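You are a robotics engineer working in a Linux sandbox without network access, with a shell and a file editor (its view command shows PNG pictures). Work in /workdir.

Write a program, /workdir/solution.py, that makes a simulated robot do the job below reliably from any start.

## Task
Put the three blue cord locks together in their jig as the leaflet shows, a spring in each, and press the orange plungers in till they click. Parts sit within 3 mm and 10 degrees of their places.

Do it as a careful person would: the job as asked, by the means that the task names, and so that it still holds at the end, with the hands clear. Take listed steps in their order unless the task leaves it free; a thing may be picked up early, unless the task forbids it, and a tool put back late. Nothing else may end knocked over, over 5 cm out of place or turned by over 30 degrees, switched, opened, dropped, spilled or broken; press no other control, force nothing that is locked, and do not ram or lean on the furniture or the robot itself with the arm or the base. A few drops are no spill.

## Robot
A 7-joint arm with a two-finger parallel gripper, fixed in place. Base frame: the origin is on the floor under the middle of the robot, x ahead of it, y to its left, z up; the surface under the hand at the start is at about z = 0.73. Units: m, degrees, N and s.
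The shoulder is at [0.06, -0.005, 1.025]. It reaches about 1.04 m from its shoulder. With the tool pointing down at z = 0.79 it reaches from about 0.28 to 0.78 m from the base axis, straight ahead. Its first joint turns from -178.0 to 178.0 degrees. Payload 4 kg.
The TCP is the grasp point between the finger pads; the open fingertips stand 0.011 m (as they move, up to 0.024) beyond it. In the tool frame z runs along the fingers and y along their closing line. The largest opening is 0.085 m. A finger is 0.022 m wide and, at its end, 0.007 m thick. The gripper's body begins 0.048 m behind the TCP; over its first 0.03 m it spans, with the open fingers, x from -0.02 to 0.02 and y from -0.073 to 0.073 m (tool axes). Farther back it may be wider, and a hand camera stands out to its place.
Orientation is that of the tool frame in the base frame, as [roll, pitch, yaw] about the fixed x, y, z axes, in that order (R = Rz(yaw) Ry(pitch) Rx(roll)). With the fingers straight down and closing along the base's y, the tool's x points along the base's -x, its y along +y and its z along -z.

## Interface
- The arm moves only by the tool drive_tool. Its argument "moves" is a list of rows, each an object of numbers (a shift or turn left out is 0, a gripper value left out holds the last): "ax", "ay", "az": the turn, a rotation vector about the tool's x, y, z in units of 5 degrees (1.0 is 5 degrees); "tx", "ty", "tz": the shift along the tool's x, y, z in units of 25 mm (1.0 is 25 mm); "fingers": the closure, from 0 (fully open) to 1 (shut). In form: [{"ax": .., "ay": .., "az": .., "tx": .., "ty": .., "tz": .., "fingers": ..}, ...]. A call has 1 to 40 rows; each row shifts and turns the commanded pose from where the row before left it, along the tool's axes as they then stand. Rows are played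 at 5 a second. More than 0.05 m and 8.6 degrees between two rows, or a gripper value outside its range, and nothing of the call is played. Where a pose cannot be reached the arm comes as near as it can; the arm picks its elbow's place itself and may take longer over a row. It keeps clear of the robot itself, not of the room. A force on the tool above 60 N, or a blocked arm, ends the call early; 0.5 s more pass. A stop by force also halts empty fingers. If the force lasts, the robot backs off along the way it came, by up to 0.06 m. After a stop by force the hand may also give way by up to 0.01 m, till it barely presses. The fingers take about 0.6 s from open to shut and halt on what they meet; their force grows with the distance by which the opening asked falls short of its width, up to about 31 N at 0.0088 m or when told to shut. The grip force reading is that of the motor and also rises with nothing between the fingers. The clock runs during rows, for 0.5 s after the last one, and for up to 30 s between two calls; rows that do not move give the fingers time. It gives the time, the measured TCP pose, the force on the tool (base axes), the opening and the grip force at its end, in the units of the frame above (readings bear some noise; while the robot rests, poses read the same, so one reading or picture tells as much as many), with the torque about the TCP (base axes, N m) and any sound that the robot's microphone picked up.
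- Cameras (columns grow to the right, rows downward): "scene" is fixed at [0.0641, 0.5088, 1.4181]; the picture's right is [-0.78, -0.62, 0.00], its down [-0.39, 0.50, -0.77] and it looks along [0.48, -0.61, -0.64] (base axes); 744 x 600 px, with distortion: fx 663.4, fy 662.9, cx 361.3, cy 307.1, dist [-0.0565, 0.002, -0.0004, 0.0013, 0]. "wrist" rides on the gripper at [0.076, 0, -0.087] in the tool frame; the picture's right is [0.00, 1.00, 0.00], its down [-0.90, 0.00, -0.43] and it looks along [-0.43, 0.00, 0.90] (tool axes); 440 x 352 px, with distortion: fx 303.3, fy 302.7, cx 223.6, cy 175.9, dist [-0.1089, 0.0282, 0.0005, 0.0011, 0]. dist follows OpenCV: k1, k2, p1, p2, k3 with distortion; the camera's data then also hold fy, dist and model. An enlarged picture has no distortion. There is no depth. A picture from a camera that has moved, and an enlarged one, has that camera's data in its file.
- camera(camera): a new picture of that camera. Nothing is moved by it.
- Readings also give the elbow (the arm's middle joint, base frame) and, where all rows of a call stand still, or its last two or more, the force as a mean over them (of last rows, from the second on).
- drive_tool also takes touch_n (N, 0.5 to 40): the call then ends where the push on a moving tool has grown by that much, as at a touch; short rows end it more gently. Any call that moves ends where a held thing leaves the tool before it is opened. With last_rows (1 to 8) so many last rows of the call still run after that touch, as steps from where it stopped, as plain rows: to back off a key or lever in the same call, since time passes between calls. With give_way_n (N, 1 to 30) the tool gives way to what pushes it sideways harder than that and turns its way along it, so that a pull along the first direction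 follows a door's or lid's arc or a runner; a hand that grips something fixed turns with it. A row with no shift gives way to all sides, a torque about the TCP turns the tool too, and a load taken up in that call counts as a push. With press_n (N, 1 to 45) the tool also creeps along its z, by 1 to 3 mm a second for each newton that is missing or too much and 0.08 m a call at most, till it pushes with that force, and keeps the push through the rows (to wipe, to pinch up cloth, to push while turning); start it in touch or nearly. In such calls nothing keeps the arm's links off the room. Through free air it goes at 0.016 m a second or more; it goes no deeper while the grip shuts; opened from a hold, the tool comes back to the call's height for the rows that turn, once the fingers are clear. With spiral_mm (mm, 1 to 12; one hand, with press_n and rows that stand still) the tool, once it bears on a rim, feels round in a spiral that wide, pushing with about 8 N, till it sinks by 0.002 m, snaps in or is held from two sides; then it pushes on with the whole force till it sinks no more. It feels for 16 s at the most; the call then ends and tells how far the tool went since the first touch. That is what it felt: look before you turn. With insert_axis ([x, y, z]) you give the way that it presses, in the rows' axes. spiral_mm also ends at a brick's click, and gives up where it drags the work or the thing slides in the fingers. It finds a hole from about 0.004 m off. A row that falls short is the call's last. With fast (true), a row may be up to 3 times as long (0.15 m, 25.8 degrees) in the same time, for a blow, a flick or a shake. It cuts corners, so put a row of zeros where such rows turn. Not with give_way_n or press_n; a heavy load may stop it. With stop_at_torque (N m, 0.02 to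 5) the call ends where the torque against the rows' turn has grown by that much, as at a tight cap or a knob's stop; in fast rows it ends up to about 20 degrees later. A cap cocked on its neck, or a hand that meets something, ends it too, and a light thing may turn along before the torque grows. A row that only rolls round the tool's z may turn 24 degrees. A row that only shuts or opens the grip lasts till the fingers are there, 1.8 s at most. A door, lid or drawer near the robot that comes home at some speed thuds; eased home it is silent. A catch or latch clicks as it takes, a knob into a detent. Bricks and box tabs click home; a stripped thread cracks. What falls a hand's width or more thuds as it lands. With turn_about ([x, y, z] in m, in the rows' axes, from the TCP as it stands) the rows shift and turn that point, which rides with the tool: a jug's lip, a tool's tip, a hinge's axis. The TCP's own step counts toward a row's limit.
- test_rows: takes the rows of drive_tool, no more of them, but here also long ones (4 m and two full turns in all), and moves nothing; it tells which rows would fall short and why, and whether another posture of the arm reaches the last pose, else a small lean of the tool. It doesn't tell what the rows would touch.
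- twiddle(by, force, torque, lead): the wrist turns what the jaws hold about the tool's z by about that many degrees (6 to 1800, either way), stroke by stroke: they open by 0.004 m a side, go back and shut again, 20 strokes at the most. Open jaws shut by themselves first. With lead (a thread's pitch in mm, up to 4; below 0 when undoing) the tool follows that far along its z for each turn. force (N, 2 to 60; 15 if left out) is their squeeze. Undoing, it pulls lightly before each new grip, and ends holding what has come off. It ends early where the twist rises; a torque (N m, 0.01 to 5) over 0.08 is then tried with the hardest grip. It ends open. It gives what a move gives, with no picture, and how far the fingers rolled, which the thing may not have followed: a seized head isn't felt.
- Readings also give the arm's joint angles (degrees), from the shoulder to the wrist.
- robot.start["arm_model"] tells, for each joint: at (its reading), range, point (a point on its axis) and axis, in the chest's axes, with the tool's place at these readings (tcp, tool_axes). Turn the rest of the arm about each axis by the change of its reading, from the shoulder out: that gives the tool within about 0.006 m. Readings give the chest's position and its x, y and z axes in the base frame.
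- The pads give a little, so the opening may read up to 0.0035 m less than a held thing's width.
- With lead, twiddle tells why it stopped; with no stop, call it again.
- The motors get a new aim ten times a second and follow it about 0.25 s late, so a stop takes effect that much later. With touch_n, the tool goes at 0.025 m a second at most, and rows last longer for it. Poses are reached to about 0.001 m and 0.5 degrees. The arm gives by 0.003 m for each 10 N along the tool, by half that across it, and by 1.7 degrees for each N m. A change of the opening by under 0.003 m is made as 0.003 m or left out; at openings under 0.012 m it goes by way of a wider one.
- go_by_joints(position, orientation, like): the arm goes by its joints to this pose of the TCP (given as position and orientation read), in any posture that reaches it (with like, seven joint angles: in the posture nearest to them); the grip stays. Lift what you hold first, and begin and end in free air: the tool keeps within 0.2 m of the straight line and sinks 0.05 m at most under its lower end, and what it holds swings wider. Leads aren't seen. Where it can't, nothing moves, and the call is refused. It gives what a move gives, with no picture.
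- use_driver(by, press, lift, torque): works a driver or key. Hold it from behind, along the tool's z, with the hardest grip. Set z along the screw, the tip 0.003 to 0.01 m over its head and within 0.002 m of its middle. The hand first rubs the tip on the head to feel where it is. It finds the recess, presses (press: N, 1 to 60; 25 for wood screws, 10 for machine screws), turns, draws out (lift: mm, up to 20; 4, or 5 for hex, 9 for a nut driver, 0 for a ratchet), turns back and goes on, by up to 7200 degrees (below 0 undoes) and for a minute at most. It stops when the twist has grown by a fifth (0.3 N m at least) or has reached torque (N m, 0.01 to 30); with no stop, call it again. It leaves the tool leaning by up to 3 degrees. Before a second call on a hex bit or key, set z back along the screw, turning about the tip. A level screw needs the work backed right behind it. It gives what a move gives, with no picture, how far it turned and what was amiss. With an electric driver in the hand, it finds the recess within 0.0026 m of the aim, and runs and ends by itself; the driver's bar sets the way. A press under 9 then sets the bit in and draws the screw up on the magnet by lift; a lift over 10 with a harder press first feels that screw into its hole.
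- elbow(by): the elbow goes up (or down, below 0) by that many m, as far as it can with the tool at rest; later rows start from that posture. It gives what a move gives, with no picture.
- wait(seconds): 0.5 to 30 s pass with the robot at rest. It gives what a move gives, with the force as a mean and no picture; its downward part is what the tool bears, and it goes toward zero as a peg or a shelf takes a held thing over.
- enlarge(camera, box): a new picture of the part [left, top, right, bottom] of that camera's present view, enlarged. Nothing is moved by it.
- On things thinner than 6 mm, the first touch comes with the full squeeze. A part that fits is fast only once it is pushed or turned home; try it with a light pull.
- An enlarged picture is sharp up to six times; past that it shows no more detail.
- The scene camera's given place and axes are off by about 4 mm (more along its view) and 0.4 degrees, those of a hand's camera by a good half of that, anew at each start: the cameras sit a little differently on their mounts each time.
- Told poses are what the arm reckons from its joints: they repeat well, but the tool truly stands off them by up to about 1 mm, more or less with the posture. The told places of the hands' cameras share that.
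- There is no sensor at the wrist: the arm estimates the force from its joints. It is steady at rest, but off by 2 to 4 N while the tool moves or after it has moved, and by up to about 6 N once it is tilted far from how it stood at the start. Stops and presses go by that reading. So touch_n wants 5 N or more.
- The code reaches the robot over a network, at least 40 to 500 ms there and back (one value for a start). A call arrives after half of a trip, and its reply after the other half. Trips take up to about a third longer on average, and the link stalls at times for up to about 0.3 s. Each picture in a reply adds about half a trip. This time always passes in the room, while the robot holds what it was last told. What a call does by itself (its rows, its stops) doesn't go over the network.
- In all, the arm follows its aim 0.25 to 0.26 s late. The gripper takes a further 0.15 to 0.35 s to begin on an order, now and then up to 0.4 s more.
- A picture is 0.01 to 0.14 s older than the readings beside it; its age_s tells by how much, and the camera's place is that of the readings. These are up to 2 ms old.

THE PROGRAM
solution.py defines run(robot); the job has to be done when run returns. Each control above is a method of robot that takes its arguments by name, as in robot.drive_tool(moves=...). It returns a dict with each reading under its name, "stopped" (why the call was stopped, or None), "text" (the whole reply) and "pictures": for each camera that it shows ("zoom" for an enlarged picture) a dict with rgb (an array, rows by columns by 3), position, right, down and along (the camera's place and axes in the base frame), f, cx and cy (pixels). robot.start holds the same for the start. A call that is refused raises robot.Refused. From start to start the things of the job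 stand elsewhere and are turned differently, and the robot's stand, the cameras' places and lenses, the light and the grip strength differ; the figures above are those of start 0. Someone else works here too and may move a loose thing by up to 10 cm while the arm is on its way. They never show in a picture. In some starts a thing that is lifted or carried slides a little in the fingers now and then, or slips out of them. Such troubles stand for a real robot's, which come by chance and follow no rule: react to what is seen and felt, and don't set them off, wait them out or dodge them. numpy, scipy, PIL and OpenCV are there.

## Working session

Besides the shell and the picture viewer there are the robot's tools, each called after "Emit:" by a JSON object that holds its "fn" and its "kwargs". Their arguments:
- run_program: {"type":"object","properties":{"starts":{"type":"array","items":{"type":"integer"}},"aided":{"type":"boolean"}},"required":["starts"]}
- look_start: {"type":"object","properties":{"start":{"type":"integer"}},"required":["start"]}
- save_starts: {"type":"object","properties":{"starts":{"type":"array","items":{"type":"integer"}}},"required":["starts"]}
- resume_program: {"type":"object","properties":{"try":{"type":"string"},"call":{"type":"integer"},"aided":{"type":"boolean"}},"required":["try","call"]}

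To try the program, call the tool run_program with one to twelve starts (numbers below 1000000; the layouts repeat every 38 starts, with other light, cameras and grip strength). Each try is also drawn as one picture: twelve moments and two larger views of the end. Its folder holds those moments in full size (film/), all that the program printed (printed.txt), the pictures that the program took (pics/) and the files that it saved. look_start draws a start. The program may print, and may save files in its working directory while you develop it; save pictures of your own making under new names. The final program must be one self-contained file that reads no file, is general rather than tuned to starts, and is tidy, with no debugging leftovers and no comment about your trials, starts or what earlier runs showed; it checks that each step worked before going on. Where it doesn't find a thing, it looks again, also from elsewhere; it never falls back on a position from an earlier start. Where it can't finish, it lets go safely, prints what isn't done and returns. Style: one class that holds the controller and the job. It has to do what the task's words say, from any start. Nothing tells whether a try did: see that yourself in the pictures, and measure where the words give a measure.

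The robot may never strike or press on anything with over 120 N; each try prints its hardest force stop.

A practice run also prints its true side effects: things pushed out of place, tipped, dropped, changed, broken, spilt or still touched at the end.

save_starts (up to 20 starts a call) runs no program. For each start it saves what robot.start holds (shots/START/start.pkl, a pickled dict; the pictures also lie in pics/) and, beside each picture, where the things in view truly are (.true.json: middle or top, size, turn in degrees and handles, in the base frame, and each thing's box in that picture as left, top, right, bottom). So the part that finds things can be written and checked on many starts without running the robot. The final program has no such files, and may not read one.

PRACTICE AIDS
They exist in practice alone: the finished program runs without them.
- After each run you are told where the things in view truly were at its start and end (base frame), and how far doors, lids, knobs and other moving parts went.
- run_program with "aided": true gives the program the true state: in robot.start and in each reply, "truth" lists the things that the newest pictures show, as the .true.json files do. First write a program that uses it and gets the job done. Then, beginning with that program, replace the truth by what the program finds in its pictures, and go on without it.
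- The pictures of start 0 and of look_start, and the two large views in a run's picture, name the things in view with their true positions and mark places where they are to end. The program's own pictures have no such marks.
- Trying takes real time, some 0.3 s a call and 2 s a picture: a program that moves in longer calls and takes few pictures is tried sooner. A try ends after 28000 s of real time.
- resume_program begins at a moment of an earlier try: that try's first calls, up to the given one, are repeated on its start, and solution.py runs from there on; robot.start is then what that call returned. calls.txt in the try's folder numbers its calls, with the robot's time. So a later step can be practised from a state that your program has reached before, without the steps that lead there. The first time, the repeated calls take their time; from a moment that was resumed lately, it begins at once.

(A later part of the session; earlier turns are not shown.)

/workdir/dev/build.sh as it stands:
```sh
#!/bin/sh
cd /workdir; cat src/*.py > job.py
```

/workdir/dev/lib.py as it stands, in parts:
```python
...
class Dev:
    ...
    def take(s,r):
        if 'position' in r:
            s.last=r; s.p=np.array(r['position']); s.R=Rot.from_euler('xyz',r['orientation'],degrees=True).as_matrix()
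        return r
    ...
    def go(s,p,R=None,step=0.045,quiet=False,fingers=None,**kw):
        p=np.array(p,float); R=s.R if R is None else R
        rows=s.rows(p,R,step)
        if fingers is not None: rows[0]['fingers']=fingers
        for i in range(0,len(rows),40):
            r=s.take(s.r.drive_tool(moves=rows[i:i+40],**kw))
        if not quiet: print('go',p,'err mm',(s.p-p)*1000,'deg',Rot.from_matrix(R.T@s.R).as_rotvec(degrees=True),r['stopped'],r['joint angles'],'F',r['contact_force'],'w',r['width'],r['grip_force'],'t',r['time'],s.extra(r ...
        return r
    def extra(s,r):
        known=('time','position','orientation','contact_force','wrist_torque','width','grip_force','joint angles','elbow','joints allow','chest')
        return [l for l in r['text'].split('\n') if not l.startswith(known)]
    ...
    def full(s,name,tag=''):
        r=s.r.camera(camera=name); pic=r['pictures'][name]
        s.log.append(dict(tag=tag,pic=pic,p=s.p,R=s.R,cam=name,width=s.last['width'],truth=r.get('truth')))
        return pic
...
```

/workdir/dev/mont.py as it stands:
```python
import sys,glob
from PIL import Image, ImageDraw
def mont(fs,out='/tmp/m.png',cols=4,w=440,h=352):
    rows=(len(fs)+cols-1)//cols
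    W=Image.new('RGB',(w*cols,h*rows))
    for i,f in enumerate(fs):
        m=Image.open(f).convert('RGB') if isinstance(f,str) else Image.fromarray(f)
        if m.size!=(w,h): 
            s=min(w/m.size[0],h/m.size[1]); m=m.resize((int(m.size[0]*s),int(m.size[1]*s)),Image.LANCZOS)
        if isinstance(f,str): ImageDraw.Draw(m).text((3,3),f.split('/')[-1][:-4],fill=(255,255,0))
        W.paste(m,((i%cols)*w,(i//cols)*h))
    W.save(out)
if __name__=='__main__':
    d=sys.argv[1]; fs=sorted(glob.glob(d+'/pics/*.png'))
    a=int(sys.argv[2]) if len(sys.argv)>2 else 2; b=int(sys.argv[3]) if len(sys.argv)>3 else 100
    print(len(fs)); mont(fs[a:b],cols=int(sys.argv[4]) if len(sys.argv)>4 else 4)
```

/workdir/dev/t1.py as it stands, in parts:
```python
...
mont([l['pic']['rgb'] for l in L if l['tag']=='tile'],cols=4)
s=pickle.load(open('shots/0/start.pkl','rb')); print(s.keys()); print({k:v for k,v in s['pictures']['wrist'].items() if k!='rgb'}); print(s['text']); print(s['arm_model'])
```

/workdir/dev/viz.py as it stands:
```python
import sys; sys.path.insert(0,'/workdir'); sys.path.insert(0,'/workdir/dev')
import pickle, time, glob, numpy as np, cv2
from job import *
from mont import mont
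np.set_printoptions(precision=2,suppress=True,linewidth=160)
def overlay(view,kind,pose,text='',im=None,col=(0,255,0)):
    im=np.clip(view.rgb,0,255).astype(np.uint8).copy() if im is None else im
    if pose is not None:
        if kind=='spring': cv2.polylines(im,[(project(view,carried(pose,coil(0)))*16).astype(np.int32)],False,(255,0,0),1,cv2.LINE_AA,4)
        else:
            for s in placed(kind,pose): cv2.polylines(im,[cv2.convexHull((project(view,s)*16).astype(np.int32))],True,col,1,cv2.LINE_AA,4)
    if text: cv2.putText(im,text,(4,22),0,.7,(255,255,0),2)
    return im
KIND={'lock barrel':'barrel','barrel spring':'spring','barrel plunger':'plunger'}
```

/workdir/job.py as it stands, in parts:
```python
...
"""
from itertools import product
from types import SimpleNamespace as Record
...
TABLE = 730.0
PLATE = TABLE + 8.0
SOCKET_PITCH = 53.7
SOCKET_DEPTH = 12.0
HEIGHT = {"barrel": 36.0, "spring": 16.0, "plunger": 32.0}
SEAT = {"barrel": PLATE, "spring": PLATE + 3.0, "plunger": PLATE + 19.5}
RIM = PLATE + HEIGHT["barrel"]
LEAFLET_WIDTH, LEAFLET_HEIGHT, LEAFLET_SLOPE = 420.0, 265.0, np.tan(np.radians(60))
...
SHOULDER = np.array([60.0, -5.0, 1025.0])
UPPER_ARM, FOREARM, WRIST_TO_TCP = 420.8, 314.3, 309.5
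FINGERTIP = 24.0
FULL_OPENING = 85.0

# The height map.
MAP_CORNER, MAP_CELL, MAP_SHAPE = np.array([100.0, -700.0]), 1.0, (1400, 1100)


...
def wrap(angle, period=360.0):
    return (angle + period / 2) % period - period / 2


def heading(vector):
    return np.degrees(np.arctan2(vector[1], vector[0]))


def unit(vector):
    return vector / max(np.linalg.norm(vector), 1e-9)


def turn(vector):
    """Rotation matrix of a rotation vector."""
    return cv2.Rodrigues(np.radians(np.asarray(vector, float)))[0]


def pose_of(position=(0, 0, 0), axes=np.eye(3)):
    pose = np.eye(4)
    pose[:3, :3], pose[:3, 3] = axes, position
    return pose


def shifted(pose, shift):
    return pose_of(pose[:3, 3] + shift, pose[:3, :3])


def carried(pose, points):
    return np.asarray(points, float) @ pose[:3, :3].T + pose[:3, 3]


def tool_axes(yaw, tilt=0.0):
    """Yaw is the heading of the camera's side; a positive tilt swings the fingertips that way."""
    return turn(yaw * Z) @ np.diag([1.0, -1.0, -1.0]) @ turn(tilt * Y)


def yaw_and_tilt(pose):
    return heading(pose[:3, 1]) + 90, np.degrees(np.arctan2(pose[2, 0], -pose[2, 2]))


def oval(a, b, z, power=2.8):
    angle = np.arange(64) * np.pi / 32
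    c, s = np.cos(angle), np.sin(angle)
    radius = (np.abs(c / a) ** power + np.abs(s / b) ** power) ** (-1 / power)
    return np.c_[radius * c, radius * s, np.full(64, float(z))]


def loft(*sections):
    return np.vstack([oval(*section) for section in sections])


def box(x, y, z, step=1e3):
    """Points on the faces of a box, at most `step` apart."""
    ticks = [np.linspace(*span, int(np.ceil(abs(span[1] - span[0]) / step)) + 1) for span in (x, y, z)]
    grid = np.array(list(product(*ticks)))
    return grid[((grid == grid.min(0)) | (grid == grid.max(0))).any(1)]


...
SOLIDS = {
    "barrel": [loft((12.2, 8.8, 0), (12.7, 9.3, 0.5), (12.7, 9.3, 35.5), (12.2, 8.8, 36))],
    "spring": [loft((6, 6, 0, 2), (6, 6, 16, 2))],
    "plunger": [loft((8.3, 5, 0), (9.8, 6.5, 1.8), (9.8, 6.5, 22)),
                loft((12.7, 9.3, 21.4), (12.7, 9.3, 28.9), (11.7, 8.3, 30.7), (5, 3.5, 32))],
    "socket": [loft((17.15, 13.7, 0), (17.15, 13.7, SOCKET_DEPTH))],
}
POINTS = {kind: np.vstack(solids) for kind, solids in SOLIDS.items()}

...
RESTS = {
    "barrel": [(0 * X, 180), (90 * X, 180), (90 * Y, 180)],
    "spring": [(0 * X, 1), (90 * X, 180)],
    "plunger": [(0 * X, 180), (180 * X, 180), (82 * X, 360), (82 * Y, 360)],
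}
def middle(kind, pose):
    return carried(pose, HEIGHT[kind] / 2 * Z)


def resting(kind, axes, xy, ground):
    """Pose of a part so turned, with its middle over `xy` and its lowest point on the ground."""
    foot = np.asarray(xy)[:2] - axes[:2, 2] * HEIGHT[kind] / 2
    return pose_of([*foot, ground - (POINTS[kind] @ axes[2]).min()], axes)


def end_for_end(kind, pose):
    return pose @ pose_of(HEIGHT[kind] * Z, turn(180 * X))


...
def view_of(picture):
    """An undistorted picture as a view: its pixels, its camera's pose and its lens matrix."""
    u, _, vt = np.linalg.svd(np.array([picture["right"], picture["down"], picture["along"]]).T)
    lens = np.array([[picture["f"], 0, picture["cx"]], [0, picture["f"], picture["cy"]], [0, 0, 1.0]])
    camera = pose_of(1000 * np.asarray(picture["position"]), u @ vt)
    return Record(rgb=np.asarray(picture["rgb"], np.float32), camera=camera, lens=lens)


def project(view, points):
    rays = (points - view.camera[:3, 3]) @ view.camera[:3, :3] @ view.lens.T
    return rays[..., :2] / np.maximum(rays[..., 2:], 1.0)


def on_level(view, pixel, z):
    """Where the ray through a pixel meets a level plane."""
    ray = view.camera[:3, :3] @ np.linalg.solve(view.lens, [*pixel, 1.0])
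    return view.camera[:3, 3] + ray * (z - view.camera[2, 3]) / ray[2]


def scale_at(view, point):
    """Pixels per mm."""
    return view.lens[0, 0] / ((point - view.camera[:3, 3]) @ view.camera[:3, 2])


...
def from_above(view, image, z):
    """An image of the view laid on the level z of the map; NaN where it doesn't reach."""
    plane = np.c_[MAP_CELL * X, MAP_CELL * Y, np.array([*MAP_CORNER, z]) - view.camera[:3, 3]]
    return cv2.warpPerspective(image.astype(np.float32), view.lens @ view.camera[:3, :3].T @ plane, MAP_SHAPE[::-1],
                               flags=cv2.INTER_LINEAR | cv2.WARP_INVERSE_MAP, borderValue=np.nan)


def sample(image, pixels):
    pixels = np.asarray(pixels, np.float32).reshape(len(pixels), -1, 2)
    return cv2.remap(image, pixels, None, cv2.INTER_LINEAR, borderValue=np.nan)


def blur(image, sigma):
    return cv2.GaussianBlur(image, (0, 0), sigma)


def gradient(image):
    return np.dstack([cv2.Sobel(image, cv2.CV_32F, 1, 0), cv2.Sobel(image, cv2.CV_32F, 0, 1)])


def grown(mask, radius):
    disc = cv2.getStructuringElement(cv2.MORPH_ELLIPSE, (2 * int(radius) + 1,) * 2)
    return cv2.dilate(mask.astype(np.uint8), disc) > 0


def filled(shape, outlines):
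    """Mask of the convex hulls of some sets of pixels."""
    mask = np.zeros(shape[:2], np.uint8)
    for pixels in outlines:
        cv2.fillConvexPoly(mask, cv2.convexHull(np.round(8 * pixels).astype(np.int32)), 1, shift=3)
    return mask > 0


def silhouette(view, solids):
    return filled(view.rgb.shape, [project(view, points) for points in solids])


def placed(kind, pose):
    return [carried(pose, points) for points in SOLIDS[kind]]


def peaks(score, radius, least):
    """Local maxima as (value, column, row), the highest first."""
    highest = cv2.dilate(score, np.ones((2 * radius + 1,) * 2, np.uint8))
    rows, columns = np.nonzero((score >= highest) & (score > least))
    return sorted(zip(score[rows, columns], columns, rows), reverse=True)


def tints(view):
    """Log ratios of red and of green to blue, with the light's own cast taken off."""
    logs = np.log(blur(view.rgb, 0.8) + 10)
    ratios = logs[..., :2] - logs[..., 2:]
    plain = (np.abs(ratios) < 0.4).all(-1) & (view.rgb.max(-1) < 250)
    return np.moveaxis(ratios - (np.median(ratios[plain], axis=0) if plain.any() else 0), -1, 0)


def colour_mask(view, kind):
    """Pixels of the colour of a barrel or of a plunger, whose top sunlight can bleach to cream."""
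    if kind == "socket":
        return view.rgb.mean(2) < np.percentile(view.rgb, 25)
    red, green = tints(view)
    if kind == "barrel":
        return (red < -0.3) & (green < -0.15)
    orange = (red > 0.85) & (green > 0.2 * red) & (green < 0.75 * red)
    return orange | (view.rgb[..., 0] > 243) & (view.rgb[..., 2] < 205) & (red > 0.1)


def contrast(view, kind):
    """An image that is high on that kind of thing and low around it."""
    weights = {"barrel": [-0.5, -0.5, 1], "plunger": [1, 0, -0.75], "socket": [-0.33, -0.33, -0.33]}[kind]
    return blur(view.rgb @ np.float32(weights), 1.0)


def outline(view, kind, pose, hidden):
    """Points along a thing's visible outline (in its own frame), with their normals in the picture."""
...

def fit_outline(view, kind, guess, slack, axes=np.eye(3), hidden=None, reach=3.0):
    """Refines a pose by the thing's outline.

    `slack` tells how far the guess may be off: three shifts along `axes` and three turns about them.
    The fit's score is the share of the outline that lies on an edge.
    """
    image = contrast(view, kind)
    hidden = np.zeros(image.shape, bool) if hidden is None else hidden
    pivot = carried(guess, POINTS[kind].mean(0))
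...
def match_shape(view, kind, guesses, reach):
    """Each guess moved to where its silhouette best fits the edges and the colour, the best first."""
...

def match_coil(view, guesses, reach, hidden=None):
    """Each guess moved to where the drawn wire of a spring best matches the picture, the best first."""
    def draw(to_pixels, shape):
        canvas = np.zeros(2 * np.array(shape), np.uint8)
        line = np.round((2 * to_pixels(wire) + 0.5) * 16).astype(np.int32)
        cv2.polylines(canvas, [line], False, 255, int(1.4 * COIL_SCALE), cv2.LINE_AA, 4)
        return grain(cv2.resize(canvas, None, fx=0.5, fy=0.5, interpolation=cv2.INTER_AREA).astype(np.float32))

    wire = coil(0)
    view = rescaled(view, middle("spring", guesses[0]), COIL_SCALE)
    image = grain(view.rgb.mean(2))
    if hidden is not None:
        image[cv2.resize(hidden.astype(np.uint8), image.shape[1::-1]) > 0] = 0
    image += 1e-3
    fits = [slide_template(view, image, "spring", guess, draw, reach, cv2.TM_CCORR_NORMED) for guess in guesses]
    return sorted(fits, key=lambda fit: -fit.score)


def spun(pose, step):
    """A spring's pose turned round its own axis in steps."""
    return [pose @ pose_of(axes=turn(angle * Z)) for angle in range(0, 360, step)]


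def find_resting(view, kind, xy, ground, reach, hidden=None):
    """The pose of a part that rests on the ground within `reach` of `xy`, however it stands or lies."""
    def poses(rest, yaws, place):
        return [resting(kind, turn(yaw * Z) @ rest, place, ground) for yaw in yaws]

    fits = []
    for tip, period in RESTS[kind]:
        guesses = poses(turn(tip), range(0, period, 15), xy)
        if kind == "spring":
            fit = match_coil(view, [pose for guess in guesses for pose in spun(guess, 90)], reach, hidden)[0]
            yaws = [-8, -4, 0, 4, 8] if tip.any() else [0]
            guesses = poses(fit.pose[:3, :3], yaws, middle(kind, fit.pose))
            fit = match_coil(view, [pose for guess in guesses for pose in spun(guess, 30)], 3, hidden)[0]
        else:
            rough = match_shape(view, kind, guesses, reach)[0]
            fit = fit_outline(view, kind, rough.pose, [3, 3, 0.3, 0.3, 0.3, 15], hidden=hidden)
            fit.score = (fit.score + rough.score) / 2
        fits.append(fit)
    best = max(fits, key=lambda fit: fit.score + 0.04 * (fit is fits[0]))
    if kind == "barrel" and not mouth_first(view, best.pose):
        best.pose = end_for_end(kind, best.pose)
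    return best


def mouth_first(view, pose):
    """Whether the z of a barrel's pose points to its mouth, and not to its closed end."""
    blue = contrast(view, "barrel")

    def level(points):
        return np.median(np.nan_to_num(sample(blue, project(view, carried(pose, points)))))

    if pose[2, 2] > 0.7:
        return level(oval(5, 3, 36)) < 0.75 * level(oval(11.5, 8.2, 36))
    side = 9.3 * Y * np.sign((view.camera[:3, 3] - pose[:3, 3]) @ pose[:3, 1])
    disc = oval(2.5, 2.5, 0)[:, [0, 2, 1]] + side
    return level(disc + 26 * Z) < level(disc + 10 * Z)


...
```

View /tmp/m.png

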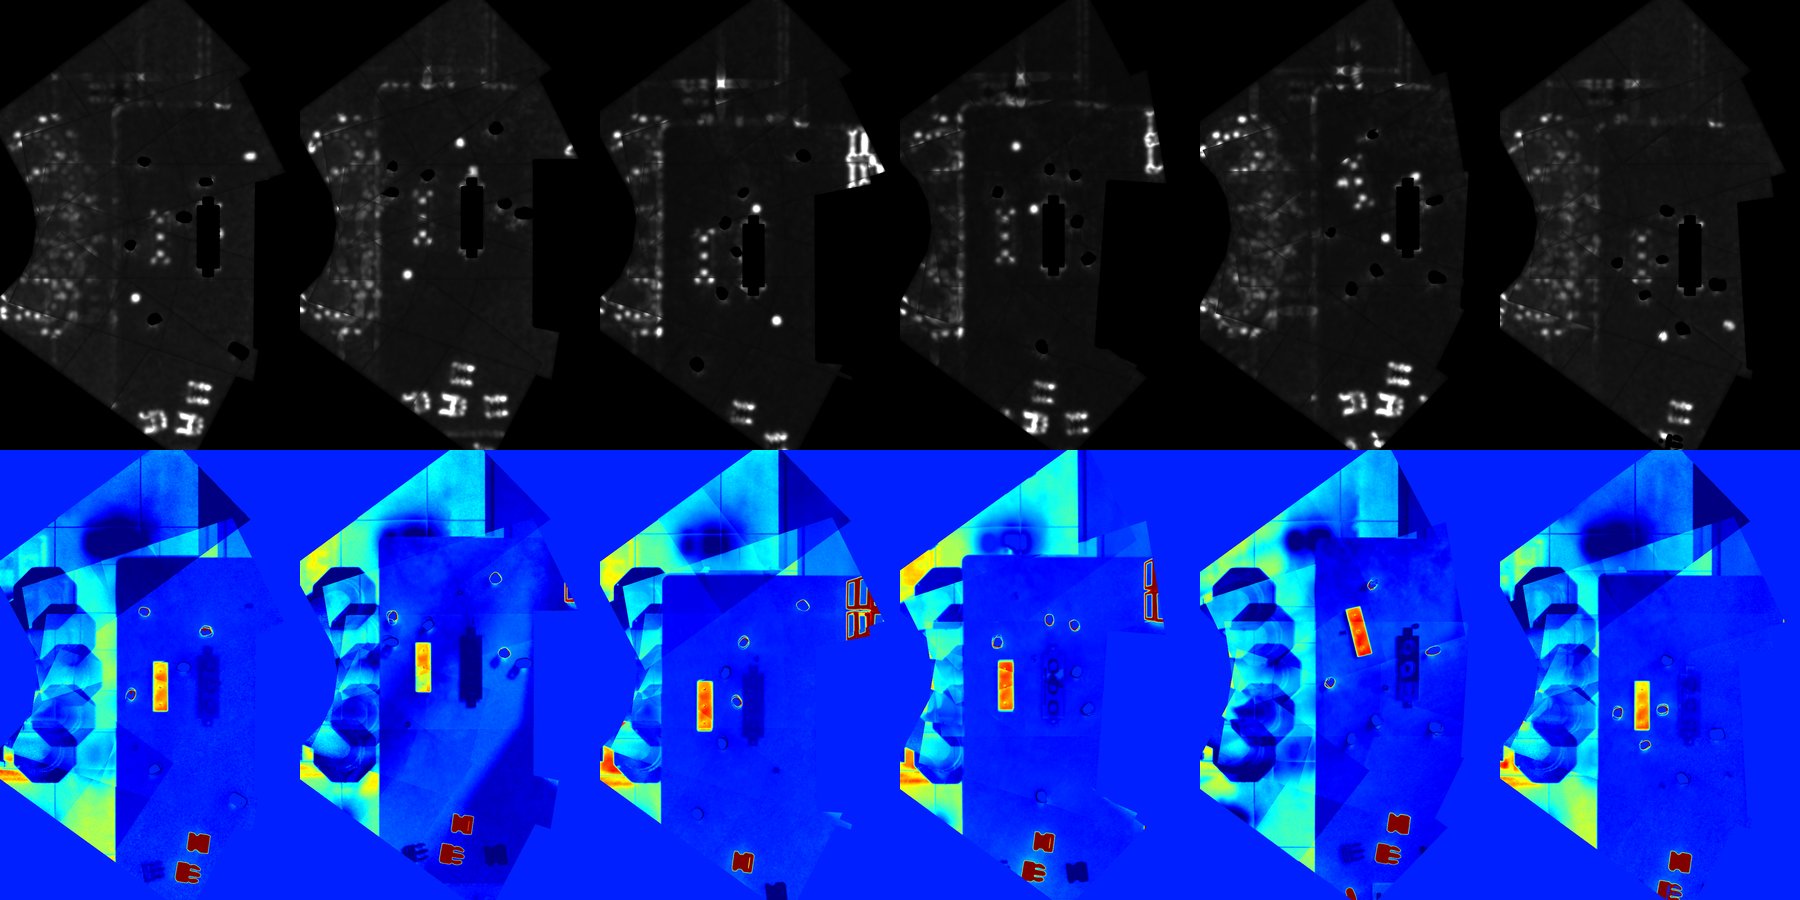

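```bash
cd /workdir; python3 - <<'E'
s=open('src/a_base.py').read()
s=s.replace('''    "socket": [loft((17.15, 13.7, 0), (17.15, 13.7, SOCKET_DEPTH))],
''','''    "socket": [loft((17.15, 13.7, 0), (17.15, 13.7, SOCKET_DEPTH))],
    "seated barrel": [loft((12.7, 9.3, 11), (12.7, 9.3, 35.5), (12.2, 8.8, 36))],
''')
s=s.replace('''POINTS = {kind''','''SOLIDS["seated plunger"] = SOLIDS["plunger"][1:]
POINTS = {kind''')
s=s.replace('''    return carried(pose, HEIGHT[kind] / 2 * Z)
''','''    return carried(pose, POINTS[kind][:, 2].max() / 2 * Z)
''')
s=s.replace('''# The height map.
MAP_CORNER, MAP_CELL, MAP_SHAPE = np.array([100.0, -700.0]), 1.0, (1400, 1100)
''','''# Maps of the table have cells of 1 mm, with x along their rows.
MAP_CORNER, MAP_SHAPE = np.array([100.0, -700.0]), (1400, 1100)
''')
s=s.replace('''HEIGHT = {''','''KINDS = ("barrel", "spring", "plunger")
HEIGHT = {''')
open('src/a_base.py','w').write(s)
s=open('src/b_vision.py').read()
s=s.replace('np.c_[MAP_CELL * X, MAP_CELL * Y, np.array','np.c_[X, Y, np.array')
s=s.replace('''    if kind == "barrel":
        return (red''','''    if kind.endswith("barrel"):
        return (red''')
s=s.replace('''"socket": [-0.33, -0.33, -0.33]}[kind]
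    return blur(view.rgb @ np.float32(weights), 1.0)''','''"socket": [-0.33, -0.33, -0.33]}
    return blur(view.rgb @ np.float32(weights[kind.split()[-1]]), 1.0)''')
a=s.index('def find_resting'); b=s.index('def mouth_first')
s=s[:a]+'''def tipped(kind, pose, rotation):
    """A pose turned about the part's middle by a rotation vector in the base frame."""
    centre = middle(kind, pose)
    return pose_of(centre - turn(rotation) @ centre, turn(rotation)) @ pose


def find_shape(view, kind, guesses, reach, slack, axes=np.eye(3), hidden=None):
    """The best of some guesses, moved by up to `reach` and then refined by the outline."""
    rough = match_shape(view, kind, guesses, reach)[0]
    fit = fit_outline(view, kind, rough.pose, slack, axes, hidden)
    return Record(pose=fit.pose, score=(fit.score + rough.score) / 2)


def find_coil(view, guesses, reach, tips, hidden=None):
    """The best of some guesses for a spring, moved by up to `reach` and then tried with small turns."""
    fit = match_coil(view, [pose for guess in guesses for pose in spun(guess, 90)], reach, hidden)[0]
    fit = match_coil(view, spun(fit.pose, 30), 3, hidden)[0]
    for tip in tips:
        poses = [tipped("spring", fit.pose, step * tip) for step in (-3, -2, -1, 1, 2, 3)]
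        best = match_coil(view, [pose @ pose_of(axes=turn(spin * Z)) for pose in poses for spin in (-20, 0, 20)],
                          3, hidden)[0]
        fit = best if best.score > fit.score + 0.015 else fit
    return fit


def find_resting(view, kind, xy, ground, reach, hidden=None):
    """The pose of a part that rests on the ground within `reach` of `xy`, however it stands or lies."""
    fits = []
    for tip, period in RESTS[kind]:
        guesses = [resting(kind, turn(yaw * Z) @ turn(tip), xy, ground) for yaw in range(0, period, 15)]
        if kind == "spring":
            fits.append(find_coil(view, guesses, reach, [3 * Z] if tip.any() else [], hidden))
        else:
            fits.append(find_shape(view, kind, guesses, reach, [3, 3, 0.3, 0.3, 0.3, 15], hidden=hidden))
    best = max(fits, key=lambda fit: fit.score + 0.04 * (fit is fits[0]))
    if kind != "spring" and best.score < 0.8:
        leaning = [find_shape(view, kind, [fit.pose], 3, [3, 3, 3, 20, 20, 20], hidden=hidden) for fit in fits]
        best = max([best, *leaning], key=lambda fit: fit.score + 0.08 * (fit is best))
    if kind == "barrel" and not mouth_first(view, best.pose):
        best.pose = end_for_end(kind, best.pose)
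    if kind == "plunger" and not holds_orange(view, best.pose):
        best.score = 0.0
    return best


def holds_orange(view, pose):
    """Whether a plunger's silhouette has the strong colour that wood and sunlight lack."""
    inside = silhouette(view, placed("plunger", pose))
    return inside.any() and np.percentile(tints(view)[0][inside], 97) > 0.7


'''+s[b:]
open('src/b_vision.py','w').write(s)
E
cat > src/c_survey.py <<'E'

# ---------------------------------------------------------------------------------------------
# The table as a whole
# ---------------------------------------------------------------------------------------------

def cells(points):
    """Map coordinates (column, row) of points."""
    return np.asarray(points)[..., :2] - MAP_CORNER


def map_value(table_map, points):
    column, row = np.moveaxis(np.clip(cells(points) + 0.5, 0, np.array(MAP_SHAPE[::-1]) - 1).astype(int), -1, 0)
    return table_map[row, column]


def mean_of(layers):
    """Mean of some maps over those that reach each cell; NaN where none does."""
    total, count = np.zeros(MAP_SHAPE, np.float32), np.zeros(MAP_SHAPE, np.float32)
    for layer in layers:
        total += np.nan_to_num(layer)
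        count += np.isfinite(layer)
    return total / np.where(count > 0, count, np.nan)


def socket_pose(jig, index):
    return jig @ pose_of((index - 1) * SOCKET_PITCH * X)


def plate_solids(jig):
    return [carried(jig, box((-82, 82), (-27, 27), (-8, 0))), carried(jig, box((-105, 105), (-12, 12), (-8, -2)))]


def jig_solids(jig):
    return plate_solids(jig) + [placed("socket", socket_pose(jig, index))[0] for index in range(3)]


def jig_candidates(views):
    """Poses at which three dark rings stand in a row, the likeliest first."""
    radius = np.hypot(*np.mgrid[-22:23, -22:23])
    ring = blur(((radius > 10.5) & (radius < 16.5)).astype(np.float32), 1.5)
    score = np.zeros(MAP_SHAPE, np.float32)
    for view in views:
        dark = from_above(view, -np.log(view.rgb.mean(2) + 20), PLATE + 8)
        unseen, dark = grown(np.isnan(dark), 18), np.nan_to_num(dark, nan=-5.0)
        spread = np.sqrt(np.abs(cv2.blur(dark ** 2, ring.shape) - cv2.blur(dark, ring.shape) ** 2) + 0.01)
        match = cv2.filter2D(dark, -1, ring - ring.mean()) / (ring.size * ring.std() * spread)
        score = np.maximum(score, np.where(unseen, 0, match))
    near = cv2.dilate(score, np.ones((7, 7), np.uint8))
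    yaws = np.arange(0, 180, 2)
    arms = SOCKET_PITCH * np.c_[np.cos(np.radians(yaws)), np.sin(np.radians(yaws))]
    found = []
    for value, *cell in peaks(score, 12, 0.25)[:60]:
        ends = [np.nan_to_num(sample(image, cell + side * arms)[:, 0]) for image in (near, score) for side in (-1, 1)]
        worth = np.minimum(np.minimum(ends[0], ends[1]), value) + 0.1 * (ends[2] + ends[3])
        found.append((worth.max(), pose_of([*(MAP_CORNER + cell), PLATE], turn(yaws[worth.argmax()] * Z))))
    return [pose for worth, pose in sorted(found, key=lambda entry: -entry[0]) if worth > 0.25]


def find_leaflet(views, jig):
    """Pose of the middle of the leaflet's foot, a long dark-to-bright edge behind the jig; x points back."""
    back = jig[:3, 1] * np.sign(jig[:3, 1] @ (jig[:3, 3] - SHOULDER))
    slopes = (gradient(blur(from_above(view, np.log(view.rgb.mean(2) + 20), TABLE), 1.5)) @ np.float32(back[:2])
              for view in views)
    rise = cv2.dilate(np.nan_to_num(mean_of(np.clip(slope / 0.3, -1, 1) for slope in slopes)), np.ones((3, 3)))
    across, along = np.meshgrid(np.arange(60.0, 300), np.arange(-500.0, 500), indexing="ij")
    best, foot = 0.35, None
    for yaw in np.arange(-30, 30.1, 0.5):
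        frame = pose_of([*jig[:2, 3], TABLE], turn((heading(back) + yaw) * Z))
        strip = np.nan_to_num(sample(rise, cells(carried(frame, np.dstack([across, along, 0 * along])))))
        _, value, _, (column, row) = cv2.minMaxLoc(cv2.blur(strip, (int(LEAFLET_WIDTH), 1)))
        if value > best:
            best, foot = value, frame @ pose_of([across[row, column], along[row, column], 0])
    return foot


def leaflet_solid(foot):
    half, depth = LEAFLET_WIDTH / 2 + 12, LEAFLET_HEIGHT / LEAFLET_SLOPE
    profile = [(-4, 0), (depth - 4, LEAFLET_HEIGHT), (depth + 40, 0)]
    return carried(foot, [(x, y, z) for x, z in profile for y in (-half, half)])


def leaflet_heights(foot):
    """Height map of the leaflet and of the stores that stand beside it, farther back."""
    columns, rows = np.meshgrid(np.arange(MAP_SHAPE[1]), np.arange(MAP_SHAPE[0]))
    x, y = np.moveaxis((np.dstack([columns, rows]) + MAP_CORNER - foot[:2, 3]) @ foot[:2, :2], -1, 0)
    sheet = np.clip((x + 4) * LEAFLET_SLOPE, 0, LEAFLET_HEIGHT) * (np.abs(y) < LEAFLET_WIDTH / 2 + 12)
    return (TABLE + np.maximum(sheet, 120 * (x > 90))).astype(np.float32)


def glints(view, hidden):
    """Map of fine detail that runs in more than one direction, as a spring's does."""
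    hidden = ~(from_above(view, hidden, TABLE + 8) == 0)
    slope = np.nan_to_num(gradient(blur(from_above(view, np.log(view.rgb.mean(2) + 30), TABLE + 8), 0.7)))
    gx, gy = cv2.split(slope * ~hidden[..., None])
    xx, yy, xy = cv2.split(blur(np.dstack([gx * gx, gy * gy, gx * gy]), 4))
    return np.where(hidden, np.nan, np.sqrt(np.abs((xx + yy) / 2 - np.hypot((xx - yy) / 2, xy))))


def read_table(views, jig):
    """What wide views show: where they saw the table, its bare and its cluttered places, and possible parts."""
    layers = {name: [] for name in ("tint", "glint", "barrel", "plunger")}
    for view in views:
        red, green = tints(view)
        colours = {kind: grown(~grown(~colour_mask(view, kind), 1), 1) for kind in ("barrel", "plunger")}
        images = {"tint": np.clip(np.maximum(red, green - np.minimum(red, 0)), 0, 0.5), **colours}
        for name, image in images.items():
            layers[name].append((view, np.where(view.hidden, np.nan, image)))
        scale = scale_at(view, on_level(view, np.array(view.hidden.shape[::-1]) / 2, TABLE))
        busy = grown(view.hidden | colours["barrel"] | colours["plunger"], 4 * scale)
        layers["glint"].append((view, busy | grown(silhouette(view, jig_solids(jig)), 3 * scale)))

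    tint = mean_of(from_above(view, image, TABLE + 12) for view, image in layers["tint"])
    glint = np.nan_to_num(np.exp(mean_of(np.log(glints(view, busy) + 0.01) for view, busy in layers["glint"])))
    tinted = ~grown(~grown(tint > 0.2, 3), 3)
    clutter = grown(~grown(~tinted, 16), 24) & tinted
    glint[grown(clutter, 4)] = 0
    scores = {"spring": glint}
    for kind in ("barrel", "plunger"):
        share = mean_of(from_above(view, image, TABLE + 22) for view, image in layers[kind])
        scores[kind] = blur(np.nan_to_num(share), 7)
    spots = [Record(kind=kind, xy=MAP_CORNER + cell, strength=value) for kind in KINDS
             for value, *cell in peaks(scores[kind], 10, 0.15 if kind == "spring" else 0.1)]
    return Record(seen=np.isfinite(tint), bare=(tint < 0.13) & (glint < 0.15), clutter=clutter, spots=spots)

E
cat > src/d_arm.py <<'E'

# ---------------------------------------------------------------------------------------------
# The arm and the hand
# ---------------------------------------------------------------------------------------------

def wrist_of(pose):
    return pose[:3, 3] - WRIST_TO_TCP * pose[:3, 2]


def bearing(point):
    """Heading of a point as seen from the shoulder."""
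    return heading(np.asarray(point)[:2] - SHOULDER[:2])


def reachable(pose, spare=0.0):
    """Whether the arm gets to a pose with its elbow up and its joints clear of their stops."""
    arm = wrist_of(pose) - SHOULDER
    length = np.linalg.norm(arm)
    if not 290 + spare < length < 728 - spare or np.hypot(*arm[:2]) < 200:
        return False
    droop = np.arccos((length ** 2 + FOREARM ** 2 - UPPER_ARM ** 2) / (2 * length * FOREARM))
    elbow_axis = unit(np.cross(Z, arm))
    forearm = turn(np.degrees(droop) * elbow_axis) @ arm / length
    hand_axis = unit(np.cross(forearm, pose[:3, 2]))
    twist, bend, roll = np.degrees(np.arccos(np.clip(
        [hand_axis @ elbow_axis, forearm @ pose[:3, 2], -hand_axis @ pose[:3, 1]], -1, 1)))
    return twist < 100 and 18 < bend < 112 and roll < 160 - spare


def finger_boxes(inner, outer):
    """Boxes (x, y and z spans) of the fingers, as their faces move between two half openings."""
    one = [((-11, 11), (inner, outer + 7), (-14, FINGERTIP)), ((-11, 11), (outer, outer + 13.5), (-14, 18)),
           ((-14, 14), (outer, outer + 31), (-27, -11))]
    return one + [(x, (-y[1], -y[0]), z) for x, y, z in one]


@lru_cache(maxsize=None)
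def hand_points(closed, opened):
    """Points on the hand in the tool's frame, for all openings between two."""
    body = [((-20, 20), (-45, 45), (-80, -25)), ((-14, 14), (-73, 73), (-85, -48)), ((-40, 40), (-40, 40), (-145, -85)),
            ((-55, -32), (-20, 20), (-120, -82)), ((40, 98), (-14, 14), (-116, -83)),
            ((-46, 78), (-47, 47), (-165, -141)), ((-46, 46), (-46, 46), (-350, -165))]
    return np.vstack([box(*spans, step=5) for spans in finger_boxes(closed / 2, opened / 2)]
                     + [box(*spans, step=24) for spans in body])


def headroom(heights, pose, points):
    """How far a pose could sink before these points of the hand met the height map."""
    points = carried(pose, points)
    return (points[:, 2] - map_value(heights, points)).min()


def between(start, goal, step):
    """Poses on the straight way from one pose to another, without the first."""
    rotation = Rotation.from_matrix(goal[:3, :3] @ start[:3, :3].T).as_rotvec(degrees=True)
    shift = goal[:3, 3] - start[:3, 3]
    count = int(max(np.linalg.norm(shift) / step, np.linalg.norm(rotation) / 8)) + 1
    return [pose_of(start[:3, 3] + t * shift, turn(t * rotation) @ start[:3, :3])
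            for t in np.arange(1, count + 1) / count]


def swing(start, start_yaw, goal):
    """Poses from one to another, with the wrist going straight and the hand turning within its stops."""
    (yaw, tilt), start_tilt = yaw_and_tilt(goal), yaw_and_tilt(start)[1]
    yaw = bearing(wrist_of(goal)) + wrap(yaw - bearing(wrist_of(goal)))
    dip = min(abs(yaw - start_yaw) / 120, 1)
    poses = []
    for t in np.linspace(0, 1, 2 + int(abs(yaw - start_yaw) / 5 + abs(tilt - start_tilt) / 4
                                       + np.linalg.norm(goal[:3, 3] - start[:3, 3]) / 22)):
        lean = (start_tilt + t * (tilt - start_tilt)) * (1 - 0.7 * dip * np.sin(np.pi * t))
        axes = tool_axes(start_yaw + t * (yaw - start_yaw), lean)
        position = (1 - t) * wrist_of(start) + t * wrist_of(goal) + WRIST_TO_TCP * axes[:, 2]
        poses.append(pose_of([*position[:2], (1 - t) * start[2, 3] + t * goal[2, 3]], axes))
    return poses


# Where the pads take each part: a stretch of its axis, and how far the fingertips go down it.
GRIP_LINE = {"barrel": (8.0, 36.0), "spring": (0.0, 16.0), "plunger": (21.5, 30.5)}
GRIP_DEPTH = {"barrel": 12.0, "spring": 9.0, "plunger": 8.5}


def lean_of(axis, yaw):
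    """The tilt at which a hand with that yaw points straight down a part's axis."""
    return np.degrees(np.arctan2(-axis @ turn(yaw * Z)[:, 0], axis[2]))


def closings(kind, pose):
    """The yaws with which the hand can close on a part, as (yaw, the part's width, whether on its flats)."""
    if kind != "spring":
        lines = [(pose[:3, 1], 19, True), (pose[:3, 0], 26, False)]
    elif abs(pose[2, 2]) > 0.97:
        lines = [(turn(yaw * Z)[:, 0], 12, True) for yaw in range(0, 180, 15)]
    else:
        lines = [(unit(np.cross(Z, pose[:3, 2])), 12, True)]
    return [(heading(line) + side, width, flats) for line, width, flats in lines if abs(line[2]) < 0.5
            for side in (-90, 90)]


def next_leans(kind, lean):
    """The leans at which a part may be put down again, each with what that costs."""
    if abs(lean) < 25:
        return [(0.0, 0.0)]
    flat = np.sign(lean) * (82.0 if kind == "plunger" else 90.0)
    if abs(lean) > 135:
        return [(flat, 0.0), (-flat, 0.0), (np.sign(lean) * 180.0, 8.0)]
    return [(0.0, 0.0), (flat, 8.0)] + [(np.sign(lean) * 10.0, 0.3)] * (kind == "spring")


def grasps(kind, pose, heights, gap):
    """The ways to take a part with so much room beside each pad.

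    A grasp is `direct` if the part can go from it into the jig; otherwise the part is to be put down
    with the lean `rest` and taken again.
    """
    ends = [pose, end_for_end(kind, pose)] if kind == "spring" else [pose]
    for part, (yaw, width, flats) in ((part, closing) for part in ends for closing in closings(kind, part)):
        lean, hand = lean_of(part[:3, 2], yaw), hand_points(width, width + 2 * gap)
        if kind == "spring" and abs(lean) > 110:
            continue
        line = carried(part, np.linspace(*GRIP_LINE[kind], 29)[:, None] * Z)
        top = line[:, 2].max()
        centre = line[line[:, 2] > top - GRIP_DEPTH[kind]].mean(0)
        offsets = (0, -4, 4, -8, 8) if abs(lean) < 25 else range(-16, 17, 2)
        for tilt, offset in product(range(-45, 50, 5) if abs(lean) > 25 else range(-40, 50, 10), offsets):
            axes = tool_axes(yaw, tilt)
            tip = np.array([*centre[:2], top - GRIP_DEPTH[kind]]) + offset * turn(yaw * Z)[:, 0]
            tool = pose_of(tip - FINGERTIP * axes[:, 2], axes)
            tool[2, 3] -= min(headroom(heights, tool, hand) - 1.2, 0)
            x, _, z = carried(np.linalg.inv(tool), line).T
            hold = np.clip(np.minimum(11 - np.abs(x), FINGERTIP - z) / 2.5, 0, 1).mean() * np.ptp(GRIP_LINE[kind])
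            if hold < 1.5 or not reachable(tool, 2) or not reachable(shifted(tool, 45 * Z), 2):
                continue
            for rest, cost in next_leans(kind, lean):
                change = wrap(rest - lean)
                down = -tool_axes(yaw, tilt + change)[2]
                body = carried(np.linalg.inv(tool) @ part, POINTS[kind])
                if abs(tilt + change) > 55 or (hand @ down).max() > (body @ down).max() - 1.5:
                    continue
                direct = flats and tilt == 0 and abs(lean) < 5 and hold > 0.45 * GRIP_DEPTH[kind]
                cost += (5 * (not direct) + (not flats) + max(abs(tilt), abs(tilt + change)) / 40 + abs(offset) / 12
                         + 6 * max(0, 1 - hold / (0.85 * GRIP_DEPTH[kind])))
                yield Record(tool=tool, part=part, width=width, gap=gap, direct=direct, rest=rest, cost=cost)

E
sed -i 's/^from itertools import product/from functools import lru_cache\nfrom itertools import product/' src/a_base.py
cat > src/e_job.py <<'E'

# ---------------------------------------------------------------------------------------------
# The job
# ---------------------------------------------------------------------------------------------

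class CordLockJob:
    """The controller and the job. A step that fails raises RuntimeError and is tried anew."""

    def __init__(self, robot):
        self.robot = robot
        self.take_readings(robot.start)
        picture = robot.start["pictures"]["wrist"]
        self.optics = picture
        self.told_camera = np.linalg.inv(self.tool) @ view_of(picture).camera
        self.mount = np.eye(4)  # the camera's true pose in its told one
        self.jig = self.leaflet = None
        self.fixed_heights = np.full(MAP_SHAPE, TABLE, np.float32)
        self.clutter, self.bare = np.zeros(MAP_SHAPE, bool), np.zeros(MAP_SHAPE, bool)
        self.parts = []  # the loose parts
        self.duds = []  # spots that a close look found empty
        self.locks = [{}, {}, {}]  # for each socket, the poses of the parts in it
        self.clicked = set()
        self.held = None
        self.last_seen = []  # places from which a part has gone

    # ----- Moving -----

    def take_readings(self, reply):
        axes = Rotation.from_euler("xyz", reply["orientation"], degrees=True).as_matrix()
        self.tool = pose_of(1000 * np.array(reply["position"]), axes)
        self.width = 1000 * reply["width"]
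        self.force = np.array(reply["contact_force"])
        self.joints = reply["joint angles"]
        self.reply = reply

    def play(self, rows, **options):
        """Plays rows until they end or one call is stopped; tells whether it was."""
        for first in range(0, len(rows), 40):
            self.take_readings(self.robot.drive_tool(moves=rows[first:first + 40], **options))
            if self.held and self.width < self.held.width - 8:
                self.last_seen.append(Record(kind=self.held.kind, xy=self.held_pose()[:2, 3]))
                kind, self.held = self.held.kind, None
                raise RuntimeError(f"the {kind} left the fingers")
            if self.reply["stopped"]:
                return True
        return False

    def follow(self, poses, **options):
        rows = []
        for before, after in zip([self.tool, *poses], poses):
            step = np.linalg.inv(before) @ after
            rotation = Rotation.from_matrix(step[:3, :3]).as_rotvec(degrees=True)
            rows.append(dict(zip(("tx", "ty", "tz", "ax", "ay", "az"), map(float, [*step[:3, 3] / 25, *rotation / 5]))))
        return self.play(rows, **options)

    def straight(self, goal, step=20.0, **options):
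        return self.follow(between(self.tool, goal, step), **options)

    def settle(self, goal, point=FINGERTIP * Z, within=0.3):
        """Brings a point of the tool's frame to where the goal has it."""
        for _ in range(4):
            miss = carried(goal, point) - carried(self.tool, point)
            if np.linalg.norm(miss) < within:
                return
            self.straight(goal)
        if np.linalg.norm(carried(goal, point) - carried(self.tool, point)) > 2.5:
            raise RuntimeError("the hand can't get to its place")

    def rise(self, by):
        self.straight(shifted(self.tool, by * Z), step=12)

    def set_opening(self, width):
        closure = float(np.clip(1 - width / FULL_OPENING, 0, 1))
        if abs(self.width - width) > 2:
            self.play([{"fingers": closure}])

    def unwound_yaw(self):
        """The hand's yaw, counted so that its last joint has not passed a stop."""
        base = bearing(wrist_of(self.tool))
        return base + self.joints[6] + wrap(yaw_and_tilt(self.tool)[0] - base - self.joints[6])

    def turning_to(self, pose):
        base = bearing(wrist_of(pose))
        return abs(base + wrap(yaw_and_tilt(pose)[0] - base) - self.unwound_yaw())

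    def held_pose(self):
        return self.tool @ self.held.grip

    def moving_points(self):
        opening = int(self.width) + 1
        points = hand_points(opening - 2, opening)
        return np.vstack([points, carried(self.held.grip, POINTS[self.held.kind][::4])]) if self.held else points

    def heights(self, spare, without=None):
        """Height map of all that is known, grown sideways by `spare`."""
        heights = np.maximum(self.fixed_heights, np.where(self.clutter, np.float32(TABLE + 20), 0))
        things = [(part.kind, part.pose) for part in self.parts if part is not without]
        solids = [solid for kind, pose in things + [item for lock in self.locks for item in lock.items()]
                  for solid in placed(kind, pose)]
        for solid in solids + (jig_solids(self.jig) if self.jig is not None else []):
            np.maximum(heights, np.float32(solid[:, 2].max()), out=heights, where=filled(MAP_SHAPE, [cells(solid)]))
        return cv2.dilate(heights, cv2.getStructuringElement(cv2.MORPH_ELLIPSE, (2 * spare + 1,) * 2))

    def travel_heights(self):
        """As heights, with room to spare and as if a part stood everywhere."""
        return np.maximum(self.heights(10), TABLE + HEIGHT["barrel"]) + 10

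    def travel(self, goal):
        """Goes to a pose: up as far as the way asks, across, and down."""
        heights, points = self.travel_heights(), self.moving_points()
        for _ in range(3):
            poses = swing(self.tool, self.unwound_yaw(), goal)
            needs = np.array([pose[2, 3] - headroom(heights, pose, points) for pose in poses])
            level = max(needs[needs > [pose[2, 3] for pose in poses]], default=0)
            poses = [shifted(pose, max(level - pose[2, 3], 0) * Z) for pose in poses]
            way = between(self.tool, poses[0], 20) + [poses[0]] * 2 * bool(level > self.tool[2, 3] + 2)
            for pose in poses[1:] + [poses[-1]] * 2 * bool(level > goal[2, 3] + 2):
                way += between(way[-1], pose, 45)
            if self.follow(way + between(way[-1], goal, 15)):
                self.rise(25)
            elif np.abs(self.tool - goal)[:3, 3].max() < 5 and np.abs(self.tool - goal)[:3, :3].max() < 0.06:
                return
        raise RuntimeError("the hand can't get to its place")

    # ----- Looking -----

    def enlarge(self, window):
        """A view of part of the wrist camera's picture, with what the hand hides in it."""
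        view = view_of(self.robot.enlarge(camera="wrist", box=[int(edge) for edge in window])["pictures"]["zoom"])
        view.told, view.camera = view.camera, view.camera @ self.mount
        half = self.width / 2
        fingers = [carried(self.tool, box(*spans)) for spans in finger_boxes(half, half)]
        view.fingers = silhouette(view, fingers)
        held = placed(self.held.kind, self.held_pose()) if self.held else []
        view.hidden = grown(view.fingers | silhouette(view, held), 1.5 * scale_at(view, self.tool[:3, 3]))
        return view

    def pixel_of(self, point):
        """Where a point is in the wrist camera's own picture, and the pixels per mm there."""
        x, y, z = carried(np.linalg.inv(self.tool @ self.told_camera @ self.mount), point)
        ray, (k1, k2) = np.array([x, y]) / max(z, 1), self.optics["dist"][:2]
        stretch = 1 + k1 * (ray @ ray) + k2 * (ray @ ray) ** 2
        return self.optics["f"] * stretch * ray + [self.optics["cx"], self.optics["cy"]], self.optics["f"] / max(z, 1)

    def zoom(self, point, size):
        """A close view, `size` high, of a point."""
        pixel, scale = self.pixel_of(point)
        whole = np.array(self.optics["rgb"].shape[1::-1])
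        span = whole * np.clip(size * scale / whole[1], 0.125, 1)
        corner = np.clip(pixel - span / 2, 0, whole - span)
        return self.enlarge([*corner, *(corner + span)])

    def wide_view(self, window=(0, 0, 440, 352)):
        view = self.enlarge(window)
        self.hide_known(view)
        return view

    def hide_known(self, view):
        solids = [solid for lock in self.locks for kind, pose in lock.items() for solid in placed(kind, pose)]
        solids += [leaflet_solid(self.leaflet)] if self.leaflet is not None else []
        view.hidden = view.hidden | grown(silhouette(view, solids), 3)

    def vantage(self, point, distance, yaw, slant):
        """The tool's pose for a view of a point, `slant` off the vertical, clear of the fingers."""
        above = float(np.clip(25 - slant, 0, 14))
        ray = turn(above * Y) @ self.told_camera[:3, 2]
        axes = tool_axes(yaw, np.degrees(np.arctan2(-ray[0], ray[2])) - slant)
        return pose_of(point - axes @ (self.told_camera[:3, 3] + distance * ray), axes)

    def look_at(self, point, distance, slants=(24, -22), yaws=None):
        """Takes the camera to the handiest place from which it sees a point."""
        heights, points = self.travel_heights(), self.moving_points()
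        if yaws is None:
            yaws = [self.unwound_yaw(), *(bearing(point) + np.arange(-150, 151, 15))]
        options = [(self.turning_to(pose) + 150 * rank + 2 * extra, pose)
                   for yaw, (rank, slant), extra in product(yaws, enumerate(slants), (0, 40, 90))
                   for pose in [self.vantage(point, distance + extra, yaw, slant)]
                   if reachable(pose, 8) and headroom(heights, pose, points) > 0]
        if not options:
            raise RuntimeError("the camera can't get a view")
        self.travel(min(options, key=lambda option: option[0])[1])

    def survey(self, shift=0.0):
        """Wide views from an arc of stations over the table."""
        side = np.sign(wrap(self.unwound_yaw() - bearing(self.tool[:3, 3]))) or 1
        stations = np.linspace(-36, 36, 5) if not shift else np.linspace(-45, 45, 6)
        views = []
        for angle in stations[::1 if bearing(self.tool[:3, 3]) < 0 else -1]:
            axes = tool_axes(angle + 90 * side, 15)
            camera = np.array([*SHOULDER[:2], TABLE + 420]) + (550 + shift) * turn(angle * Z)[:, 0]
            self.travel(pose_of(camera - axes @ self.told_camera[:3, 3], axes))
            views += [self.wide_view((left, 0, left + 275, 220)) for left in (0, 165)]
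        return views

    def find_socket(self, pose, reach):
        view = self.zoom(middle("socket", pose), 44 + 2 * reach)
        fit = find_shape(view, "socket", [pose], reach, [3, 3, 0.5, 0.3, 0.3, 3], hidden=view.hidden)
        fit.view = view
        return fit

    def find_jig(self):
        """Finds the jig and the leaflet behind it; returns the survey's views."""
        for shift in (0, -40, 30):
            views = self.survey(shift)
            for jig in jig_candidates(views)[:4]:
                self.leaflet = find_leaflet(views, jig)
                if self.leaflet is None:
                    continue
                self.fixed_heights = leaflet_heights(self.leaflet)
                if self.calibrate(jig):
                    for view in views:
                        view.camera = view.told @ self.mount
                        self.hide_known(view)
                    return views
            self.leaflet = None
        raise RuntimeError("the jig was not found")

    def calibrate(self, jig):
        """Measures the jig's pose and the camera's mount together, from views on several sides."""
        along = heading(jig[:3, 0])
        along += 180 * round((self.unwound_yaw() - along) / 180)
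        quarter = -90 * np.sign(along - bearing(jig[:3, 3]))
        sights = []
        for quarters, distance, slant in ((0, 330, 5), (0, 190, 24), (1, 200, -10), (2, 190, 24), (2, 330, 5)):
            yaws = [along + quarters * quarter + extra for extra in (0, -20, 20)]
            try:
                self.look_at(jig[:3, 3], distance, [slant], yaws)
            except RuntimeError:
                continue
            for index in range(3):
                fit = self.find_socket(socket_pose(jig, index), 10)
                if fit.score > 0.6:
                    sights.append((index, fit.view, middle("socket", fit.pose)))
            if len(sights) < 2:
                return False
        if len(sights) < 5:
            return False

        def poses(state):
            return pose_of(state[:3], turn(state[3:6])), jig @ pose_of([*state[6:8], 0], turn(state[8] * Z))

        def misses(state):
            mount, moved = poses(state)
            errors = []
            for index, view, centre in sights:
                tried = Record(camera=view.told @ mount, lens=view.lens)
                error = project(tried, middle("socket", socket_pose(moved, index))) - project(view, centre)
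                errors += list(error / scale_at(view, centre) / 0.5)
            return np.r_[errors, state[:3] / 1.5, state[3:6] / 0.2]

        self.mount, self.jig = poses(least_squares(misses, np.zeros(9), loss="soft_l1").x)
        return True

    # ----- Keeping track of the loose parts -----

    def ground_at(self, xy):
        tops = [solid[:, 2].max() for solid in plate_solids(self.jig)
                if map_value(grown(filled(MAP_SHAPE, [cells(solid)]), 2), xy)]
        return max(tops, default=TABLE)

    def known_at(self, kind, xy, within=14):
        return next((part for part in self.parts
                     if part.kind == kind and np.linalg.norm(middle(kind, part.pose)[:2] - xy[:2]) < within), None)

    def missing(self, kind):
        return 3 - sum(kind in lock for lock in self.locks) - sum(part.kind == kind for part in self.parts)

    def forget(self, part):
        self.parts = [other for other in self.parts if other is not part]

    def examine(self, kind, xy, reach, view=None):
        """A close look for a part near a place; its pose, or None."""
        ground = self.ground_at(xy)
        if view is None:
            view = self.zoom(np.array([*xy[:2], ground + HEIGHT[kind] / 2]), 2 * reach + HEIGHT[kind] + 16)
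        fit = find_resting(view, kind, xy, ground, reach, view.hidden)
        centre = middle(kind, fit.pose)
        if fit.score > 0.45 and self.ground_at(centre) != ground:
            level = self.ground_at(centre)
            centre = on_level(view, project(view, centre), centre[2] + level - ground)
            fit = find_resting(view, kind, centre, level, 3, view.hidden)
        in_lock = any(lock and np.linalg.norm(centre[:2] - socket_pose(self.jig, index)[:2, 3]) < 7
                      and centre[2] < RIM for index, lock in enumerate(self.locks))
        return fit.pose if fit.score > 0.55 and not in_lock else None

    def enter(self, kind, pose):
        self.forget(self.known_at(kind, middle(kind, pose), 10))
        self.parts.append(Record(kind=kind, pose=pose, failures=0))

    def check_spot(self, spot, from_here=False):
        point = np.array([*spot.xy, TABLE + HEIGHT[spot.kind] / 2])
        if not from_here:
            try:
                self.look_at(point, 230)
            except RuntimeError:
                return
        pose = self.examine(spot.kind, spot.xy, 14)
        if pose is None:
            self.duds.append(spot)
        else:
            self.enter(spot.kind, pose)

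    def is_new(self, spot):
        tried = any(dud.kind == spot.kind and np.linalg.norm(dud.xy - spot.xy) < 8 for dud in self.duds)
        return not tried and not self.known_at(spot.kind, spot.xy, 18)

    def read_views(self, views):
        """Brings the maps up to date and returns the spots that may be parts, the likeliest first."""
        table = read_table(views, self.jig)
        self.clutter = np.where(table.seen, table.clutter | self.clutter & grown(~table.seen, 30), self.clutter)
        self.bare = np.where(table.seen, table.bare, self.bare)

        def promise(spot):
            surroundings = spot.xy + oval(35, 35, 0, 2)[:, :2]
            distance = np.linalg.norm(spot.xy - self.jig[:2, 3])
            return spot.strength * (0.3 + map_value(self.bare, surroundings).mean()) / (1 + (distance / 350) ** 4)

        return sorted(table.spots, key=promise, reverse=True)

    def gather(self, spots, patience):
        """Looks closely at spots until all parts are known or so many looks were in vain."""
        for kind in KINDS:
            limit = len(self.duds) + patience
            for spot in spots:
                if spot.kind == kind and self.missing(kind) > 0 and len(self.duds) < limit and self.is_new(spot):
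                    self.check_spot(spot)

    def scan_jig(self):
        """Looks for springs on and beside the jig, where wide views don't show them."""
        along = heading(self.jig[:3, 0])
        for offset in (-87, -29, 29, 87):
            point = carried(self.jig, [offset, 0, 8])
            self.look_at(point, 240, yaws=[along + turn_by for turn_by in range(0, 360, 90)])
            view = self.zoom(point, 105)
            for _ in range(3):
                pose = self.examine("spring", point, 42, view)
                if pose is None:
                    break
                self.enter("spring", pose)
                view.hidden = view.hidden | grown(silhouette(view, placed("spring", pose)), 4)

    def take_stock(self, views):
        """Finds the loose parts in a survey's views."""
        spots = self.read_views(views)
        self.gather(spots, 2)
        if self.missing("spring") > 0:
            self.scan_jig()
        self.gather(spots, 12)

    def look_round(self, xy, radius):
        """Notes what has come to stand near a place since it was last seen."""
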